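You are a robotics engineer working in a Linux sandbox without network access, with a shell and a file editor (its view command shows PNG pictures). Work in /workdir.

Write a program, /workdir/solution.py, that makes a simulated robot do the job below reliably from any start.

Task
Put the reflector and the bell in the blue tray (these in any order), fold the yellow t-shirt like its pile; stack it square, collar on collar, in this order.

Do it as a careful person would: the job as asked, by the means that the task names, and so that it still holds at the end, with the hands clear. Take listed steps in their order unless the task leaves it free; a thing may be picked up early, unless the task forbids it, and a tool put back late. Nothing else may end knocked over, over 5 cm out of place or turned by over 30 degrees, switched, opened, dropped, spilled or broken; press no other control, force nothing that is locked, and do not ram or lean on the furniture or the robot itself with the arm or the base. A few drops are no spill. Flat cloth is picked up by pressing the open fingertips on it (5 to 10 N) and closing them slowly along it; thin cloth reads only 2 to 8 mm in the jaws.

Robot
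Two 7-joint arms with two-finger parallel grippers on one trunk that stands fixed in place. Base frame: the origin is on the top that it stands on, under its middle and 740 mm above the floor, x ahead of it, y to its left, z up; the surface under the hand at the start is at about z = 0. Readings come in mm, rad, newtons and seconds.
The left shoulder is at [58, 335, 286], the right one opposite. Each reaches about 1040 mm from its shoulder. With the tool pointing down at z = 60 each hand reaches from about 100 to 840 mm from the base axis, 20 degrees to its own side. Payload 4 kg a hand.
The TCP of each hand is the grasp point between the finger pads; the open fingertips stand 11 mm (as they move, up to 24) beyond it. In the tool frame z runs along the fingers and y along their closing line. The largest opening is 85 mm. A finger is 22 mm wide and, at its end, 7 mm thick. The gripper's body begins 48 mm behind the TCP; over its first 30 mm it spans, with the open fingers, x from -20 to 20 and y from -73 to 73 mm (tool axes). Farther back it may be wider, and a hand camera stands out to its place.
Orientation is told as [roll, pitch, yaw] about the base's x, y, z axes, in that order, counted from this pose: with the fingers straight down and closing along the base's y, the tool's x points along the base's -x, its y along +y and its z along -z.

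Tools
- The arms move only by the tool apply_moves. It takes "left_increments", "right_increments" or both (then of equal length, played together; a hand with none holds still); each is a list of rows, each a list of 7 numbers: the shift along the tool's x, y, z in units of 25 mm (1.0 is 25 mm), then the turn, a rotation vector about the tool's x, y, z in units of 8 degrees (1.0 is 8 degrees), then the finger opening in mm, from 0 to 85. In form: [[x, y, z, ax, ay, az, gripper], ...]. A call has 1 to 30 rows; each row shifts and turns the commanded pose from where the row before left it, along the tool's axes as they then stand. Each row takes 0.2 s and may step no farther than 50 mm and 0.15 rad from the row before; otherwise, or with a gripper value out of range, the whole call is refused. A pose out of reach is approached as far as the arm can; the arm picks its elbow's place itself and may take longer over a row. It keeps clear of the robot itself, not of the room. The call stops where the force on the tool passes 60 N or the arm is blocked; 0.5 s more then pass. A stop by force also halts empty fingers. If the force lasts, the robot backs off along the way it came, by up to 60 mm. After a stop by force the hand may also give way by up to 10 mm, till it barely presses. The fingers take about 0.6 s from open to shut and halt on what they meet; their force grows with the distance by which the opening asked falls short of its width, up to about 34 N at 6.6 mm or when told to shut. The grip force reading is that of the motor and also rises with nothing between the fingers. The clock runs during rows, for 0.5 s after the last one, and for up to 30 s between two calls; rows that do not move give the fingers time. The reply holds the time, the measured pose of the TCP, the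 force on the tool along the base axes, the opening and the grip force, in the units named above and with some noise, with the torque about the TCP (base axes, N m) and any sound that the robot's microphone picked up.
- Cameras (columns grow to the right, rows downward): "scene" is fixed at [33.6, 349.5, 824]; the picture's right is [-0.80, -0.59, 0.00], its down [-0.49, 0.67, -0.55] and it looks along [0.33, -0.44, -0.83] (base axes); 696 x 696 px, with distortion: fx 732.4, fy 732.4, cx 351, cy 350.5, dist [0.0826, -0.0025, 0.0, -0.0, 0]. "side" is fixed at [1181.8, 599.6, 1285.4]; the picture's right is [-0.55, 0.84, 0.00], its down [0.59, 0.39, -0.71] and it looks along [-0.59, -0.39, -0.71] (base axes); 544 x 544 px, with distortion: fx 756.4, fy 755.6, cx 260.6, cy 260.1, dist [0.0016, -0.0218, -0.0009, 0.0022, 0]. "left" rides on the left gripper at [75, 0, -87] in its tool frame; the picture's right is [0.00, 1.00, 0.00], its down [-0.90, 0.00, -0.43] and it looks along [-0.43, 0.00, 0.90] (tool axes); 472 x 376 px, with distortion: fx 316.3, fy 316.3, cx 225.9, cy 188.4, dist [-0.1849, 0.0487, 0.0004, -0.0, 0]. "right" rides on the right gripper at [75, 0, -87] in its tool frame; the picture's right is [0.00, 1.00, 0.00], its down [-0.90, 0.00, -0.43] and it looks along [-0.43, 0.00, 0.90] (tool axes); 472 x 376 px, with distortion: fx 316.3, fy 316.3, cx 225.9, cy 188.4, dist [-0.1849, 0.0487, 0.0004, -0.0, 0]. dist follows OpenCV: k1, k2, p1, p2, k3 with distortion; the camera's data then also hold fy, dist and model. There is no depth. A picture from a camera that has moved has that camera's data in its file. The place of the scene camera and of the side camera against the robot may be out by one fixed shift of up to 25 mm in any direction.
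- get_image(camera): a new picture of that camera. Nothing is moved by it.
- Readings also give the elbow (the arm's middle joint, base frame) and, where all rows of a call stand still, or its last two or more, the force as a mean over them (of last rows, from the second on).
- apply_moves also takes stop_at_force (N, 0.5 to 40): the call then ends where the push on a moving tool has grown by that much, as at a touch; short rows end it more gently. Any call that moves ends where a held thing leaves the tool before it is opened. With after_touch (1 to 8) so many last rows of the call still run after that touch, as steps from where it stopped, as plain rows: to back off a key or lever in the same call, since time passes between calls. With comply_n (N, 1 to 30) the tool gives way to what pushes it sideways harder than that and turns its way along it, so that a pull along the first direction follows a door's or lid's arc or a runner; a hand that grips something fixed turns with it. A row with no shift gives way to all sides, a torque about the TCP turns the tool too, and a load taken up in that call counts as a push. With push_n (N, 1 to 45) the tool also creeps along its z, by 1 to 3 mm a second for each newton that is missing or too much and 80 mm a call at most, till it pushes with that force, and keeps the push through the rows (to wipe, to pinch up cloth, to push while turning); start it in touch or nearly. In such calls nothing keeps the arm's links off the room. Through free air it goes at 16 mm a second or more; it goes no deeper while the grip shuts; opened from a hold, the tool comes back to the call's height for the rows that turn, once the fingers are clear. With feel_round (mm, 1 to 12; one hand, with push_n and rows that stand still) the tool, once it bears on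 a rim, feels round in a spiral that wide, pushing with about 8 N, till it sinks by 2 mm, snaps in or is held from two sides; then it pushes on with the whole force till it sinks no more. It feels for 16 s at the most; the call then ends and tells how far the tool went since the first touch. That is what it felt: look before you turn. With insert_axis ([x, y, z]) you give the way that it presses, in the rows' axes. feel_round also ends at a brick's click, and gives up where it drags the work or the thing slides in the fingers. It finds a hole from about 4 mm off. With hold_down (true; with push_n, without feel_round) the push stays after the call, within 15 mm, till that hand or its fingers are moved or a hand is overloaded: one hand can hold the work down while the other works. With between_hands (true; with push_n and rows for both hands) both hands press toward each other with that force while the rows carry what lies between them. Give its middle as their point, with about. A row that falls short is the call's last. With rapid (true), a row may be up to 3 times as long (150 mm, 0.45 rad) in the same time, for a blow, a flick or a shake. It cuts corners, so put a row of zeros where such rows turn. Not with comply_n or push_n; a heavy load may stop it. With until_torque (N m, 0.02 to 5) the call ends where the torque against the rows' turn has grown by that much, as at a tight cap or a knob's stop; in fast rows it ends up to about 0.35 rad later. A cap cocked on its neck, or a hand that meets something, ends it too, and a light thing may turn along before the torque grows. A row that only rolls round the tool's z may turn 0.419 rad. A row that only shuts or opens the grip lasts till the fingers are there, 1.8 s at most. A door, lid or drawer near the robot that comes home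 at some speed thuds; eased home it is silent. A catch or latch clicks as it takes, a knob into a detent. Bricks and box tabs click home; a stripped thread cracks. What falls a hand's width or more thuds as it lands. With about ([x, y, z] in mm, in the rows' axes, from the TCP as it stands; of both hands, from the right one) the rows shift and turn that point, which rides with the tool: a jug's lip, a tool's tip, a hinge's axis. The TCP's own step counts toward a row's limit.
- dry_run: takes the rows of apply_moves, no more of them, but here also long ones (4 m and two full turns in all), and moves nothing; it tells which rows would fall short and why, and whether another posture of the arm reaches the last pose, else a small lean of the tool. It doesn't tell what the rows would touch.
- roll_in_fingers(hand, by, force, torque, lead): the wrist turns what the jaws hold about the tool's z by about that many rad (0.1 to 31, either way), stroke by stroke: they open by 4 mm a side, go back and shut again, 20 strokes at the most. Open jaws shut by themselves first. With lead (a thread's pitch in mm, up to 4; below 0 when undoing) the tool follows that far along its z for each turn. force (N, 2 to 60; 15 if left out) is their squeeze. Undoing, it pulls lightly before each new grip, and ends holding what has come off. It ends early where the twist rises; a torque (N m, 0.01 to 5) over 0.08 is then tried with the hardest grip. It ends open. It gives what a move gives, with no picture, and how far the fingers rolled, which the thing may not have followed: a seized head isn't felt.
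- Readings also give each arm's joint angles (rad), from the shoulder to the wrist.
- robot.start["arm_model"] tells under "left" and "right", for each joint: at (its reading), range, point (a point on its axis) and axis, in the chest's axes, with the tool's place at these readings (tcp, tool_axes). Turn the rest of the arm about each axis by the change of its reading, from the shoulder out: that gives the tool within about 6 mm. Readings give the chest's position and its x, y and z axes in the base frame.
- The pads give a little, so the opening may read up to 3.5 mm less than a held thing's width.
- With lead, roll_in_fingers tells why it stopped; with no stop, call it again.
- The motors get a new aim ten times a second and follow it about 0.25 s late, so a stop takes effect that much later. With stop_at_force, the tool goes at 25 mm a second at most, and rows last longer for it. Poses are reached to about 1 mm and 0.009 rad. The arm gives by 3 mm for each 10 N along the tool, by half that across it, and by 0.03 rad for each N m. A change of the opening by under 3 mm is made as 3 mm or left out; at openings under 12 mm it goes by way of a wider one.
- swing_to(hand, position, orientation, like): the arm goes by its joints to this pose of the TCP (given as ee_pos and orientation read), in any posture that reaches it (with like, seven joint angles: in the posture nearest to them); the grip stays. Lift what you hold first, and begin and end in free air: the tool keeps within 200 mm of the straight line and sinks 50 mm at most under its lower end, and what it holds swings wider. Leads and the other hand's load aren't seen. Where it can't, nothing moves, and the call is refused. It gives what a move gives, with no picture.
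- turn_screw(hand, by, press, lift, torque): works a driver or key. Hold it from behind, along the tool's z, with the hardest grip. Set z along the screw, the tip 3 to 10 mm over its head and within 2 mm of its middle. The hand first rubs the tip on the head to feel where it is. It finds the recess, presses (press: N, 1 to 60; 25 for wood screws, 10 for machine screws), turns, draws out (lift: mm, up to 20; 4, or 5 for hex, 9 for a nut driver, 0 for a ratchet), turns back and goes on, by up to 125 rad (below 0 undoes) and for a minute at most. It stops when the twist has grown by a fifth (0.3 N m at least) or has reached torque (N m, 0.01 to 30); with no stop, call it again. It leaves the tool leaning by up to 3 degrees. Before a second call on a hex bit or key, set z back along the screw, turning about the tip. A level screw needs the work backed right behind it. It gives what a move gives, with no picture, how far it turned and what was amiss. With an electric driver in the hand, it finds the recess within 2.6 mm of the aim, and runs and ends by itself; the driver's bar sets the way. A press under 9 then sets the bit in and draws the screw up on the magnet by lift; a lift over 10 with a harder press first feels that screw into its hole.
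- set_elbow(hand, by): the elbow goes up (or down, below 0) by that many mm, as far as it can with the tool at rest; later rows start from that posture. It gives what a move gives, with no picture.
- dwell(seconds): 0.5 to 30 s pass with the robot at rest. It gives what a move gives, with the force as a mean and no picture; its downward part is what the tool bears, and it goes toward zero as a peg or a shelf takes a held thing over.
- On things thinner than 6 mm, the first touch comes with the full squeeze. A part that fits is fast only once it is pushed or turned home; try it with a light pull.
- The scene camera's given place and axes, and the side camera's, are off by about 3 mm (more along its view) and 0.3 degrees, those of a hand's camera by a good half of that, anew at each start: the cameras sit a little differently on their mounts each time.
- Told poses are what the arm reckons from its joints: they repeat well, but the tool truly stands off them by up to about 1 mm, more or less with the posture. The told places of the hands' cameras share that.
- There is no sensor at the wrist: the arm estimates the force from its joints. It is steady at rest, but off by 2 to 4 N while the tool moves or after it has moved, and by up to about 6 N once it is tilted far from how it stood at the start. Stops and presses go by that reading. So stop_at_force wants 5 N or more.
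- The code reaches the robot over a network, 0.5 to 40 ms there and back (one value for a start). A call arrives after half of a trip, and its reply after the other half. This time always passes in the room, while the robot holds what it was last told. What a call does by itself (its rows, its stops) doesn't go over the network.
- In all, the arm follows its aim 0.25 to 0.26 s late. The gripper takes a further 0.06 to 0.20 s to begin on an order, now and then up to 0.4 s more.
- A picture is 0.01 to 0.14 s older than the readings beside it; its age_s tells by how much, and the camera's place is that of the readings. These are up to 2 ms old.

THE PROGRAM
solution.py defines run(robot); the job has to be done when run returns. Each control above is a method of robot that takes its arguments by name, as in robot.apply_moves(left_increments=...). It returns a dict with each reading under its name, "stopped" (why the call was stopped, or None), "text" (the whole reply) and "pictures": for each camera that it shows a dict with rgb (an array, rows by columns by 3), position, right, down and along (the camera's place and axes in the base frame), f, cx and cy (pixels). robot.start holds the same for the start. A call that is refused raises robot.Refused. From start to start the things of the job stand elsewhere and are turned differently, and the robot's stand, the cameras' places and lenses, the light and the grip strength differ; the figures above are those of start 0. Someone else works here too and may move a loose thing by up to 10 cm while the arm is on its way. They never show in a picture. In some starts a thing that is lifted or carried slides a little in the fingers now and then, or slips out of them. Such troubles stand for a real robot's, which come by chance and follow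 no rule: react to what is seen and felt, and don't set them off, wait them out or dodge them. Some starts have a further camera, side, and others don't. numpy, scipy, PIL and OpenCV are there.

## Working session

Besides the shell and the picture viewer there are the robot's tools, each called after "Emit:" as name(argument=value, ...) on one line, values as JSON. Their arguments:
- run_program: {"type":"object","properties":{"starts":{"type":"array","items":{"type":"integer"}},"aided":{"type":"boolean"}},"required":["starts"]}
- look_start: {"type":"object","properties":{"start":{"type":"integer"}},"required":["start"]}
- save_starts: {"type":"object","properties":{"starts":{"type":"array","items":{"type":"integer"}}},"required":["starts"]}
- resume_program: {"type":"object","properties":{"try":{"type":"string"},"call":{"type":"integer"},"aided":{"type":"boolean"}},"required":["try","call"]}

Start 0 reads:
time: 0.0
left_ee_pos: [415.2, 197.6, 366.5]
left_orientation: [0.0, 0.0, 0.0]
left_ft_force: [0.0, 0.0, 0.0]
left_torque: [0.0, 0.0, 0.0]
left_gripper_width: 85.2
left_grasp_force: 0.0
left_joint angles: [-0.48, 0.337, -1.169, 1.47, 0.311, 1.536, 2.463]
left_elbow: [173.9, 400.0, 685.2]
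right_ee_pos: [425.8, -174.7, 300.9]
right_orientation: [0.0, -0.002, 0.0]
right_ft_force: [0.0, 0.0, 0.0]
right_torque: [0.0, 0.0, 0.0]
right_gripper_width: 85.2
right_grasp_force: 0.0
right_joint angles: [-0.195, 0.319, -0.799, 1.6, 0.236, 1.319, 2.503]
right_elbow: [184.1, -362.1, 687.1]
chest position: [-0.0, 0.1, 285.6]
chest axes: [[1.0, 0.0004, 0.0], [-0.0004, 1.0, 0.0], [0.0, 0.0, 1.0]]
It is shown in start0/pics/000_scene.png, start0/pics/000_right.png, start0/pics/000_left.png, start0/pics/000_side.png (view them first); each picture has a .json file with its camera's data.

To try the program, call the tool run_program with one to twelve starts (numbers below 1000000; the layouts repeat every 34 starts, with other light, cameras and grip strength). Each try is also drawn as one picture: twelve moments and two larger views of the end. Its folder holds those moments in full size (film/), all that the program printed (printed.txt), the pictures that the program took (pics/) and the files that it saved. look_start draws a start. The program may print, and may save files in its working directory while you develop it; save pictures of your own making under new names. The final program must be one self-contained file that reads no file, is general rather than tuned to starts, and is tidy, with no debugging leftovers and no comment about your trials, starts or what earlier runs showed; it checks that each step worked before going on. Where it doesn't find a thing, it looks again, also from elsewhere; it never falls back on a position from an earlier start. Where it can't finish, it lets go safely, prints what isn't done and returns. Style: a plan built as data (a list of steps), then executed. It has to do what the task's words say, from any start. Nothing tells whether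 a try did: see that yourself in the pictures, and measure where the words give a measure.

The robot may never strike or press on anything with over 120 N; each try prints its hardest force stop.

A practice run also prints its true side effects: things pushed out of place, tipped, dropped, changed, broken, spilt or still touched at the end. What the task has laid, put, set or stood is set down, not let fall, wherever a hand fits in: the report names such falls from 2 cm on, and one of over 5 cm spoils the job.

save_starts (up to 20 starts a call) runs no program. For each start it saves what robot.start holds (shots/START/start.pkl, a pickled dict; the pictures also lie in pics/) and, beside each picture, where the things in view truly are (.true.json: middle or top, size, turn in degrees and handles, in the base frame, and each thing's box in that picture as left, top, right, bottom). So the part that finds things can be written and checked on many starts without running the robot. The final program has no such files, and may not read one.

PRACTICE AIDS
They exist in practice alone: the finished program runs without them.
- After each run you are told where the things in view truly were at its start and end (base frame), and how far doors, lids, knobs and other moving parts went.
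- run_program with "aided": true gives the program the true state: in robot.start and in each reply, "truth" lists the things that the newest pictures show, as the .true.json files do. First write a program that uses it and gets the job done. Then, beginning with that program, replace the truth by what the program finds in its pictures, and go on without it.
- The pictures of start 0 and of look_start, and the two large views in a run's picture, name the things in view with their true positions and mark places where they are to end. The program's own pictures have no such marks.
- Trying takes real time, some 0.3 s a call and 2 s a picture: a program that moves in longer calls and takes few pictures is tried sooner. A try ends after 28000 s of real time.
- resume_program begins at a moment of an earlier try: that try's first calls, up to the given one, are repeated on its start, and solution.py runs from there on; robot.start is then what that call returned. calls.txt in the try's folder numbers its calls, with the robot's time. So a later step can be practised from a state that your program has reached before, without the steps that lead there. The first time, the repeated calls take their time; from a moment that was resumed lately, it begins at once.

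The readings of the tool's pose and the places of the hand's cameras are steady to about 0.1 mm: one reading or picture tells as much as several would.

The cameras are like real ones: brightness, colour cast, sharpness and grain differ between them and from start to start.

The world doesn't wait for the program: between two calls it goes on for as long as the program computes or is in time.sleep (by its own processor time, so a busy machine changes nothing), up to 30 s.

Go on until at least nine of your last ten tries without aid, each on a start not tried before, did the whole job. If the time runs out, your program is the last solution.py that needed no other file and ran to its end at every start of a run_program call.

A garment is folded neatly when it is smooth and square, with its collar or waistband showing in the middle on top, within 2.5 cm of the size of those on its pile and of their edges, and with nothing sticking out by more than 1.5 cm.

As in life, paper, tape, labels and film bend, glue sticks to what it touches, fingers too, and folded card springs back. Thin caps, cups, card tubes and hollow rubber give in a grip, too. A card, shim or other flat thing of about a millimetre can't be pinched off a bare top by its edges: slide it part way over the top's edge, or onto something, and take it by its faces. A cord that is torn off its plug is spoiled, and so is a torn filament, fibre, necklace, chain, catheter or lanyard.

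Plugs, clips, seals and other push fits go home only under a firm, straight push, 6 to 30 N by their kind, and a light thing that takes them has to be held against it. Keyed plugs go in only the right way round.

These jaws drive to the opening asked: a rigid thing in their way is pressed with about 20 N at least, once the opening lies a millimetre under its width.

```bash
cd /workdir; ls -laR . | head -50; for f in start0/pics/*.json; do echo $f; cat $f; echo; done; nproc; free -g; python3 -c "import numpy, scipy, cv2, PIL; print(numpy.__version__, scipy.__version__, cv2.__version__, PIL.__version__)"; pip list 2>/dev/null
```

```text
.:
total 16
drwxr-xr-x  4 agent agent 4096 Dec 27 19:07 .
drwxr-xr-x 22 root  root  4096 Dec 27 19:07 ..
drwxr-xr-x  2 agent agent 4096 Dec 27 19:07 pics
drwxr-xr-x  3 agent agent 4096 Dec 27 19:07 start0

./pics:
total 8
drwxr-xr-x 2 agent agent 4096 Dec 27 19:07 .
drwxr-xr-x 4 agent agent 4096 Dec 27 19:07 ..

./start0:
total 12
drwxr-xr-x 3 agent agent 4096 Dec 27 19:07 .
drwxr-xr-x 4 agent agent 4096 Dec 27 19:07 ..
drwxr-xr-x 2 agent agent 4096 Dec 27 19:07 pics

./start0/pics:
total 1600
drwxr-xr-x 2 agent agent   4096 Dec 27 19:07 .
drwxr-xr-x 3 agent agent   4096 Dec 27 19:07 ..
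-rw-r--r-- 1 agent agent    270 Jan  1  1970 000_left.json
-rw-r--r-- 1 agent agent 258528 Jan  1  1970 000_left.png
-rw-r--r-- 1 agent agent    270 Jan  1  1970 000_right.json
-rw-r--r-- 1 agent agent 215268 Jan  1  1970 000_right.png
-rw-r--r-- 1 agent agent    266 Jan  1  1970 000_scene.json
-rw-r--r-- 1 agent agent 709431 Jan  1  1970 000_scene.png
-rw-r--r-- 1 agent agent    276 Jan  1  1970 000_side.json
-rw-r--r-- 1 agent agent 421772 Jan  1  1970 000_side.png
start0/pics/000_left.json
{"position": [339.6, 197.9, 454.2], "right": [0.0009, 1.0, -0.0008], "down": [0.9022, -0.0005, 0.4314], "along": [0.4314, -0.0011, -0.9022], "f": 316.3, "cx": 225.9, "cy": 188.4, "fy": 316.3, "dist": [-0.1849, 0.0487, 0.0004, -0.0, 0], "model": "radial", "age_s": 0.125}
start0/pics/000_right.json
{"position": [350.8, -175.3, 387.4], "right": [-0.0001, 1.0, 0.0003], "down": [0.9022, -0.0001, 0.4313], "along": [0.4313, 0.0004, -0.9022], "f": 316.3, "cx": 225.9, "cy": 188.4, "fy": 316.3, "dist": [-0.1849, 0.0487, 0.0004, -0.0, 0], "model": "radial", "age_s": 0.105}
start0/pics/000_scene.json
{"position": [33.6, 349.5, 824.0], "right": [-0.8044, -0.5941, 0.0], "down": [-0.495, 0.6702, -0.553], "along": [0.3285, -0.4448, -0.8332], "f": 732.4, "cx": 351.0, "cy": 350.5, "fy": 732.4, "dist": [0.0826, -0.0025, 0.0, -0.0, 0], "model": "radial", "age_s": 0.102}
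start0/pics/000_side.json
{"position": [1181.8, 599.6, 1285.4], "right": [-0.5473, 0.8369, 0.0], "down": [0.5912, 0.3866, -0.7078], "along": [-0.5924, -0.3874, -0.7064], "f": 756.4, "cx": 260.6, "cy": 260.1, "fy": 755.6, "dist": [0.0016, -0.0218, -0.0009, 0.0022, 0], "model": "radial", "age_s": 0.104}
2
               total        used        free      shared  buff/cache   available
Mem:               3           0           3           0           0           3
Swap:              0           0           0
2.3.5 1.16.1 4.12.0 12.3.0
```

View /workdir/start0/pics/000_scene.png

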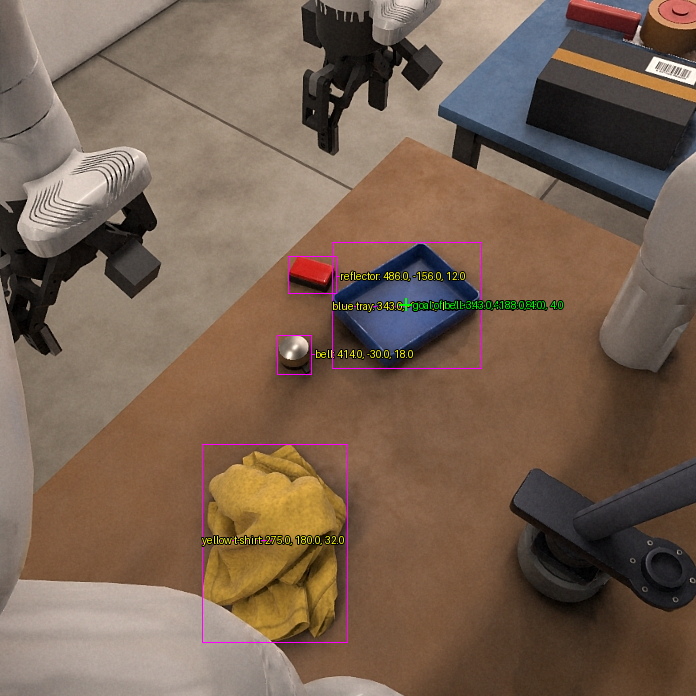

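View /workdir/start0/pics/000_side.png

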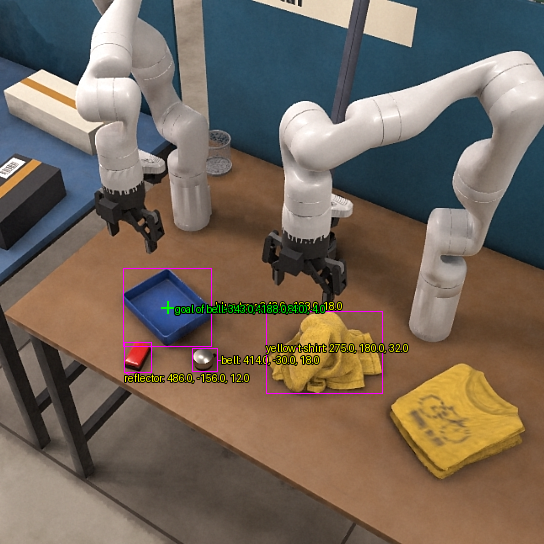

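View /workdir/start0/pics/000_left.png

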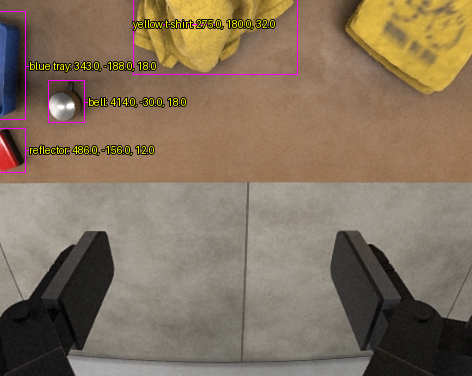

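View /workdir/start0/pics/000_right.png

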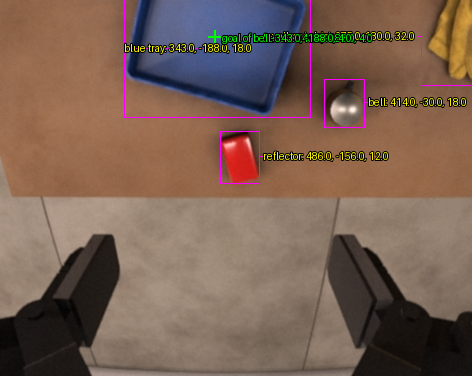

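Emit:
save_starts(starts=[0,1,2,3,4,5,6,7,8,9,10,11,12,13,14,15,16])

```text
shots/0: start.pkl, pics/000_scene.true.json, pics/000_right.true.json, pics/000_left.true.json, pics/000_side.true.json
shots/1: start.pkl, pics/000_scene.true.json, pics/000_right.true.json, pics/000_left.true.json, pics/000_side.true.json
shots/2: start.pkl, pics/000_scene.true.json, pics/000_right.true.json, pics/000_left.true.json, pics/000_side.true.json
shots/3: start.pkl, pics/000_scene.true.json, pics/000_right.true.json, pics/000_left.true.json, pics/000_side.true.json
shots/4: start.pkl, pics/000_scene.true.json, pics/000_right.true.json, pics/000_left.true.json, pics/000_side.true.json
shots/5: start.pkl, pics/000_scene.true.json, pics/000_right.true.json, pics/000_left.true.json, pics/000_side.true.json
shots/6: start.pkl, pics/000_scene.true.json, pics/000_right.true.json, pics/000_left.true.json, pics/000_side.true.json
shots/7: start.pkl, pics/000_scene.true.json, pics/000_right.true.json, pics/000_left.true.json, pics/000_side.true.json
shots/8: start.pkl, pics/000_scene.true.json, pics/000_right.true.json, pics/000_left.true.json, pics/000_side.true.json
shots/9: start.pkl, pics/000_scene.true.json, pics/000_right.true.json, pics/000_left.true.json, pics/000_side.true.json
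shots/10: start.pkl, pics/000_scene.true.json, pics/000_right.true.json, pics/000_left.true.json, pics/000_side.true.json
shots/11: start.pkl, pics/000_scene.true.json, pics/000_right.true.json, pics/000_left.true.json, pics/000_side.true.json
shots/12: start.pkl, pics/000_scene.true.json, pics/000_right.true.json, pics/000_left.true.json, pics/000_side.true.json
shots/13: start.pkl, pics/000_scene.true.json, pics/000_right.true.json, pics/000_left.true.json, pics/000_side.true.json
shots/14: start.pkl, pics/000_scene.true.json, pics/000_right.true.json, pics/000_left.true.json, pics/000_side.true.json
shots/15: start.pkl, pics/000_scene.true.json, pics/000_right.true.json, pics/000_left.true.json, pics/000_side.true.json
shots/16: start.pkl, pics/000_scene.true.json, pics/000_right.true.json, pics/000_left.true.json, pics/000_side.true.json
```

Emit:
save_starts(starts=[17,18,19,20,21,22,23,24,25,26,27,28,29,30,31,32,33])

```text
shots/17: start.pkl, pics/000_scene.true.json, pics/000_right.true.json, pics/000_left.true.json, pics/000_side.true.json
shots/18: start.pkl, pics/000_scene.true.json, pics/000_right.true.json, pics/000_left.true.json, pics/000_side.true.json
shots/19: start.pkl, pics/000_scene.true.json, pics/000_right.true.json, pics/000_left.true.json, pics/000_side.true.json
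shots/20: start.pkl, pics/000_scene.true.json, pics/000_right.true.json, pics/000_left.true.json, pics/000_side.true.json
shots/21: start.pkl, pics/000_scene.true.json, pics/000_right.true.json, pics/000_left.true.json, pics/000_side.true.json
shots/22: start.pkl, pics/000_scene.true.json, pics/000_right.true.json, pics/000_left.true.json, pics/000_side.true.json
shots/23: start.pkl, pics/000_scene.true.json, pics/000_right.true.json, pics/000_left.true.json, pics/000_side.true.json
shots/24: start.pkl, pics/000_scene.true.json, pics/000_right.true.json, pics/000_left.true.json, pics/000_side.true.json
shots/25: start.pkl, pics/000_scene.true.json, pics/000_right.true.json, pics/000_left.true.json, pics/000_side.true.json
shots/26: start.pkl, pics/000_scene.true.json, pics/000_right.true.json, pics/000_left.true.json, pics/000_side.true.json
shots/27: start.pkl, pics/000_scene.true.json, pics/000_right.true.json, pics/000_left.true.json, pics/000_side.true.json
shots/28: start.pkl, pics/000_scene.true.json, pics/000_right.true.json, pics/000_left.true.json, pics/000_side.true.json
shots/29: start.pkl, pics/000_scene.true.json, pics/000_right.true.json, pics/000_left.true.json, pics/000_side.true.json
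shots/30: start.pkl, pics/000_scene.true.json, pics/000_right.true.json, pics/000_left.true.json, pics/000_side.true.json
shots/31: start.pkl, pics/000_scene.true.json, pics/000_right.true.json, pics/000_left.true.json, pics/000_side.true.json
shots/32: start.pkl, pics/000_scene.true.json, pics/000_right.true.json, pics/000_left.true.json, pics/000_side.true.json
shots/33: start.pkl, pics/000_scene.true.json, pics/000_right.true.json, pics/000_left.true.json, pics/000_side.true.json
```

```bash
cd /workdir; ls -R shots/0; cat shots/0/pics/*.true.json; python3 -c "
import pickle
d=pickle.load(open('shots/0/start.pkl','rb'))
for k,v in d.items():
    if k=='pictures':
        for c,p in v.items(): print(c,{a:(b if a!='rgb' else b.shape) for a,b in p.items()})
    else: print(k,repr(v))
"; which gcc g++ cc clang; python3 -c "import torch" ; python3 -c "import numba"; python3 -c "import mujoco"; python3 --version; python3 -c "import matplotlib"; python3 -c "import sklearn"; python3 -c "import skimage"
```

```text
shots/0:
pics
start.pkl

shots/0/pics:
000_left.json
000_left.png
000_left.true.json
000_right.json
000_right.png
000_right.true.json
000_scene.json
000_scene.png
000_scene.true.json
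000_side.json
000_side.png
000_side.true.json
{"time_s": 0.0, "things": [{"name": "reflector", "centre": [486.0, -156.0, 12.0], "size": [62.0, 38.0, 24.0], "yaw": 15.0, "tilt": 0, "foot_top_z": [0.0, 24.0], "box": [-16, 128, 25, 172]}, {"name": "club tray", "top": [343.0, -188.0, 4.0], "size": [124.0, 164.0], "yaw": -16.0}, {"name": "bell", "centre": [414.0, -30.0, 18.0], "size": [56.0, 44.0, 35.0], "yaw": 163.0, "tilt": 0, "foot_top_z": [0.0, 35.0], "box": [48, 80, 84, 122]}, {"name": "yellow t-shirt", "centre": [275.0, 180.0, 32.0], "corners": [[168.0, 212.0, 2.0], [340.0, 75.0, 3.0], [381.0, 169.0, 10.0], [240.0, 300.0, 11.0]], "top_z": 110.0, "own_corners": [[363.0, 180.0, 2.0], [289.0, 175.0, 2.0], [238.0, 282.0, 1.0], [326.0, 99.0, 1.0]], "lies_open": 0.21, "neck": [190.0, 211.0, 2.0], "box": [133, -26, 297, 74]}, {"name": "blue tray", "centre": [343.0, -188.0, 18.0], "size": [130.0, 170.0, 35.0], "yaw": -16.0, "tilt": 0, "foot_top_z": [0.0, 35.0], "box": [-32, 11, 25, 119]}]}{"time_s": 0.0, "things": [{"name": "reflector", "centre": [486.0, -156.0, 12.0], "size": [62.0, 38.0, 24.0], "yaw": 15.0, "tilt": 0, "foot_top_z": [0.0, 24.0], "box": [220, 131, 259, 183]}, {"name": "club tray", "top": [343.0, -188.0, 4.0], "size": [124.0, 164.0], "yaw": -16.0}, {"name": "bell", "centre": [414.0, -30.0, 18.0], "size": [56.0, 44.0, 35.0], "yaw": 163.0, "tilt": 0, "foot_top_z": [0.0, 35.0], "box": [324, 79, 364, 127]}, {"name": "yellow t-shirt", "centre": [275.0, 180.0, 32.0], "corners": [[168.0, 212.0, 2.0], [340.0, 75.0, 3.0], [381.0, 169.0, 10.0], [240.0, 300.0, 11.0]], "top_z": 110.0, "own_corners": [[363.0, 180.0, 2.0], [289.0, 175.0, 2.0], [238.0, 282.0, 1.0], [326.0, 99.0, 1.0]], "lies_open": 0.21, "neck": [190.0, 211.0, 2.0], "box": [421, -14, 482, 85]}, {"name": "blue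 tray", "centre": [343.0, -188.0, 18.0], "size": [130.0, 170.0, 35.0], "yaw": -16.0, "tilt": 0, "foot_top_z": [0.0, 35.0], "box": [124, -25, 310, 117]}]}{"time_s": 0.0, "things": [{"name": "reflector", "centre": [486.0, -156.0, 12.0], "size": [62.0, 38.0, 24.0], "yaw": 15.0, "tilt": 0, "foot_top_z": [0.0, 24.0], "box": [288, 256, 336, 293]}, {"name": "club tray", "top": [343.0, -188.0, 4.0], "size": [124.0, 164.0], "yaw": -16.0}, {"name": "bell", "centre": [414.0, -30.0, 18.0], "size": [56.0, 44.0, 35.0], "yaw": 163.0, "tilt": 0, "foot_top_z": [0.0, 35.0], "box": [277, 335, 311, 374]}, {"name": "yellow t-shirt", "centre": [275.0, 180.0, 32.0], "corners": [[168.0, 212.0, 2.0], [340.0, 75.0, 3.0], [381.0, 169.0, 10.0], [240.0, 300.0, 11.0]], "top_z": 110.0, "own_corners": [[363.0, 180.0, 2.0], [289.0, 175.0, 2.0], [238.0, 282.0, 1.0], [326.0, 99.0, 1.0]], "lies_open": 0.21, "neck": [190.0, 211.0, 2.0], "box": [202, 444, 347, 642]}, {"name": "blue tray", "centre": [343.0, -188.0, 18.0], "size": [130.0, 170.0, 35.0], "yaw": -16.0, "tilt": 0, "foot_top_z": [0.0, 35.0], "box": [332, 242, 481, 368]}]}{"time_s": 0.0, "things": [{"name": "reflector", "centre": [486.0, -156.0, 12.0], "size": [62.0, 38.0, 24.0], "yaw": 15.0, "tilt": 0, "foot_top_z": [0.0, 24.0], "box": [124, 342, 151, 372]}, {"name": "club tray", "top": [343.0, -188.0, 4.0], "size": [124.0, 164.0], "yaw": -16.0}, {"name": "bell", "centre": [414.0, -30.0, 18.0], "size": [56.0, 44.0, 35.0], "yaw": 163.0, "tilt": 0, "foot_top_z": [0.0, 35.0], "box": [192, 348, 217, 371]}, {"name": "yellow t-shirt", "centre": [275.0, 180.0, 32.0], "corners": [[168.0, 212.0, 2.0], [340.0, 75.0, 3.0], [381.0, 169.0, 10.0], [240.0, 300.0, 11.0]], "top_z": 110.0, "own_corners": [[363.0, 180.0, 2.0], [289.0, 175.0, 2.0], [238.0, 282.0, 1.0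], [326.0, 99.0, 1.0]], "lies_open": 0.21, "neck": [190.0, 211.0, 2.0], "box": [266, 311, 382, 393]}, {"name": "blue tray", "centre": [343.0, -188.0, 18.0], "size": [130.0, 170.0, 35.0], "yaw": -16.0, "tilt": 0, "foot_top_z": [0.0, 35.0], "box": [123, 268, 211, 346]}]}stopped None
text 'time: 0.0\nleft_ee_pos: [415.2, 197.6, 366.5]\nleft_orientation: [0.0, 0.0, 0.0]\nleft_ft_force: [0.0, 0.0, 0.0]\nleft_torque: [0.0, 0.0, 0.0]\nleft_gripper_width: 85.2\nleft_grasp_force: 0.0\nleft_joint angles: [-0.48, 0.337, -1.169, 1.47, 0.311, 1.536, 2.463]\nleft_elbow: [173.9, 400.0, 685.2]\nright_ee_pos: [425.8, -174.7, 300.9]\nright_orientation: [0.0, -0.002, 0.0]\nright_ft_force: [0.0, 0.0, 0.0]\nright_torque: [0.0, 0.0, 0.0]\nright_gripper_width: 85.2\nright_grasp_force: 0.0\nright_joint angles: [-0.195, 0.319, -0.799, 1.6, 0.236, 1.319, 2.503]\nright_elbow: [184.1, -362.1, 687.1]\nchest position: [-0.0, 0.1, 285.6]\nchest axes: [[1.0, 0.0004, 0.0], [-0.0004, 1.0, 0.0], [0.0, 0.0, 1.0]]'
time 0.0
left_ee_pos [415.2, 197.6, 366.5]
left_orientation [0.0, 0.0, 0.0]
left_ft_force [0.0, 0.0, 0.0]
left_torque [0.0, 0.0, 0.0]
left_gripper_width 85.2
left_grasp_force 0.0
left_joint angles [-0.48, 0.337, -1.169, 1.47, 0.311, 1.536, 2.463]
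left_elbow [173.9, 400.0, 685.2]
right_ee_pos [425.8, -174.7, 300.9]
right_orientation [0.0, -0.002, 0.0]
right_ft_force [0.0, 0.0, 0.0]
right_torque [0.0, 0.0, 0.0]
right_gripper_width 85.2
right_grasp_force 0.0
right_joint angles [-0.195, 0.319, -0.799, 1.6, 0.236, 1.319, 2.503]
right_elbow [184.1, -362.1, 687.1]
chest position [-0.0, 0.1, 285.6]
chest axes [[1.0, 0.0004, 0.0], [-0.0004, 1.0, 0.0], [0.0, 0.0, 1.0]]
scene {'position': array([ 33.6, 349.5, 824. ]), 'right': array([-0.8044, -0.5941,  0.    ]), 'down': array([-0.495 ,  0.6702, -0.553 ]), 'along': array([ 0.3285, -0.4448, -0.8332]), 'f': 732.4, 'cx': 351.0, 'cy': 350.5, 'fy': 732.4, 'dist': array([ 0.0826, -0.0025,  0.    , -0.    ,  0.    ]), 'model': 'radial', 'age_s': 0.102, 'rgb': (696, 696, 3)}
right {'position': array([ 350.8, -175.3,  387.4]), 'right': array([-1.e-04,  1.e+00,  3.e-04]), 'down': array([ 9.022e-01, -1.000e-04,  4.313e-01]), 'along': array([ 4.313e-01,  4.000e-04, -9.022e-01]), 'f': 316.3, 'cx': 225.9, 'cy': 188.4, 'fy': 316.3, 'dist': array([-0.1849,  0.0487,  0.0004, -0.    ,  0.    ]), 'model': 'radial', 'age_s': 0.105, 'rgb': (376, 472, 3)}
left {'position': array([339.6, 197.9, 454.2]), 'right': array([ 9.e-04,  1.e+00, -8.e-04]), 'down': array([ 9.022e-01, -5.000e-04,  4.314e-01]), 'along': array([ 0.4314, -0.0011, -0.9022]), 'f': 316.3, 'cx': 225.9, 'cy': 188.4, 'fy': 316.3, 'dist': array([-0.1849,  0.0487,  0.0004, -0.    ,  0.    ]), 'model': 'radial', 'age_s': 0.125, 'rgb': (376, 472, 3)}
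side {'position': array([1181.8,  599.6, 1285.4]), 'right': array([-0.5473,  0.8369,  0.    ]), 'down': array([ 0.5912,  0.3866, -0.7078]), 'along': array([-0.5924, -0.3874, -0.7064]), 'f': 756.4, 'cx': 260.6, 'cy': 260.1, 'fy': 755.6, 'dist': array([ 0.0016, -0.0218, -0.0009,  0.0022,  0.    ]), 'model': 'radial', 'age_s': 0.104, 'rgb': (544, 544, 3)}
arm_model {'left': {'at': [-0.47927, 0.33755, -1.16902, 1.46992, 0.31015, 1.53624, 2.46318], 'range': [[-3.05433, 3.05433], [-2.19911, 2.19911], [-3.05433, 3.05433], [0.03491, 2.53073], [-3.05433, 3.05433], [-2.04204, 2.04204], [-3.05433, 3.05433]], 'point': [[60.0, 330.0, -128.3], [57.5, 334.8, 0.0], [116.4, 372.6, 198.5], [174.5, 399.9, 399.0], [332.8, 264.3, 393.9], [415.1, 197.6, 390.3], [415.1, 197.5, 222.8]], 'axis': [[0.0, 0.0, -1.0], [-0.4611, 0.8874, 0.0], [0.2939, 0.1527, 0.9436], [0.5903, 0.7474, -0.3048], [0.7776, -0.6279, -0.0339], [0.6282, 0.778, 0.0002], [0.0007, -0.0003, -1.0]], 'slides': [False, False, False, False, False, False, False], 'tcp': [415.2, 197.4, 80.8], 'tool_axes': [[-1.0, 0.0009, -0.0007], [0.0009, 1.0, -0.0003], [0.0007, -0.0003, -1.0]]}, 'right': {'at': [-0.19513, 0.31992, -0.80006, 1.60047, 0.23492, 1.31964, 2.50333], 'range': [[-3.05433, 3.05433], [-2.19911, 2.19911], [-3.05433, 3.05433], [0.03491, 2.53073], [-3.05433, 3.05433], [-2.04204, 2.04204], [-3.05433, 3.05433]], 'point': [[60.0, -330.0, -128.3], [59.0, -335.3, 0.0], [122.6, -354.4, 199.7], [184.1, -362.0, 400.9], [343.0, -236.5, 350.8], [425.3, -175.3, 324.6], [425.4, -175.0, 157.1]], 'axis': [[0.0, 0.0, 1.0], [0.1939, 0.981, 0.0], [-0.3085, 0.061, -0.9493], [-0.5329, 0.8156, 0.2256], [-0.7784, -0.577, 0.2473], [-0.5955, 0.8034, 0.0001], [-0.001, -0.0008, 1.0]], 'slides': [False, False, False, False, False, False, False], 'tcp':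 [425.6, -174.9, 15.1], 'tool_axes': [[-1.0, 0.0004, -0.001], [0.0004, 1.0, 0.0008], [0.001, 0.0008, -1.0]]}}
Python 3.13.15which: no gcc in (/usr/local/sbin:/usr/local/bin:/usr/sbin:/usr/bin:/sbin:/bin)
which: no g++ in (/usr/local/sbin:/usr/local/bin:/usr/sbin:/usr/bin:/sbin:/bin)
which: no cc in (/usr/local/sbin:/usr/local/bin:/usr/sbin:/usr/bin:/sbin:/bin)
which: no clang in (/usr/local/sbin:/usr/local/bin:/usr/sbin:/usr/bin:/sbin:/bin)
Traceback (most recent call last):
  File "<string>", line 1, in <module>
    import torch
ModuleNotFoundError: No module named 'torch'
Traceback (most recent call last):
  File "<string>", line 1, in <module>
    import numba
ModuleNotFoundError: No module named 'numba'
Traceback (most recent call last):
  File "<string>", line 1, in <module>
    import matplotlib
ModuleNotFoundError: No module named 'matplotlib'
Traceback (most recent call last):
  File "<string>", line 1, in <module>
    import sklearn
ModuleNotFoundError: No module named 'sklearn'
Traceback (most recent call last):
  File "<string>", line 1, in <module>
    import skimage
ModuleNotFoundError: No module named 'skimage'
```

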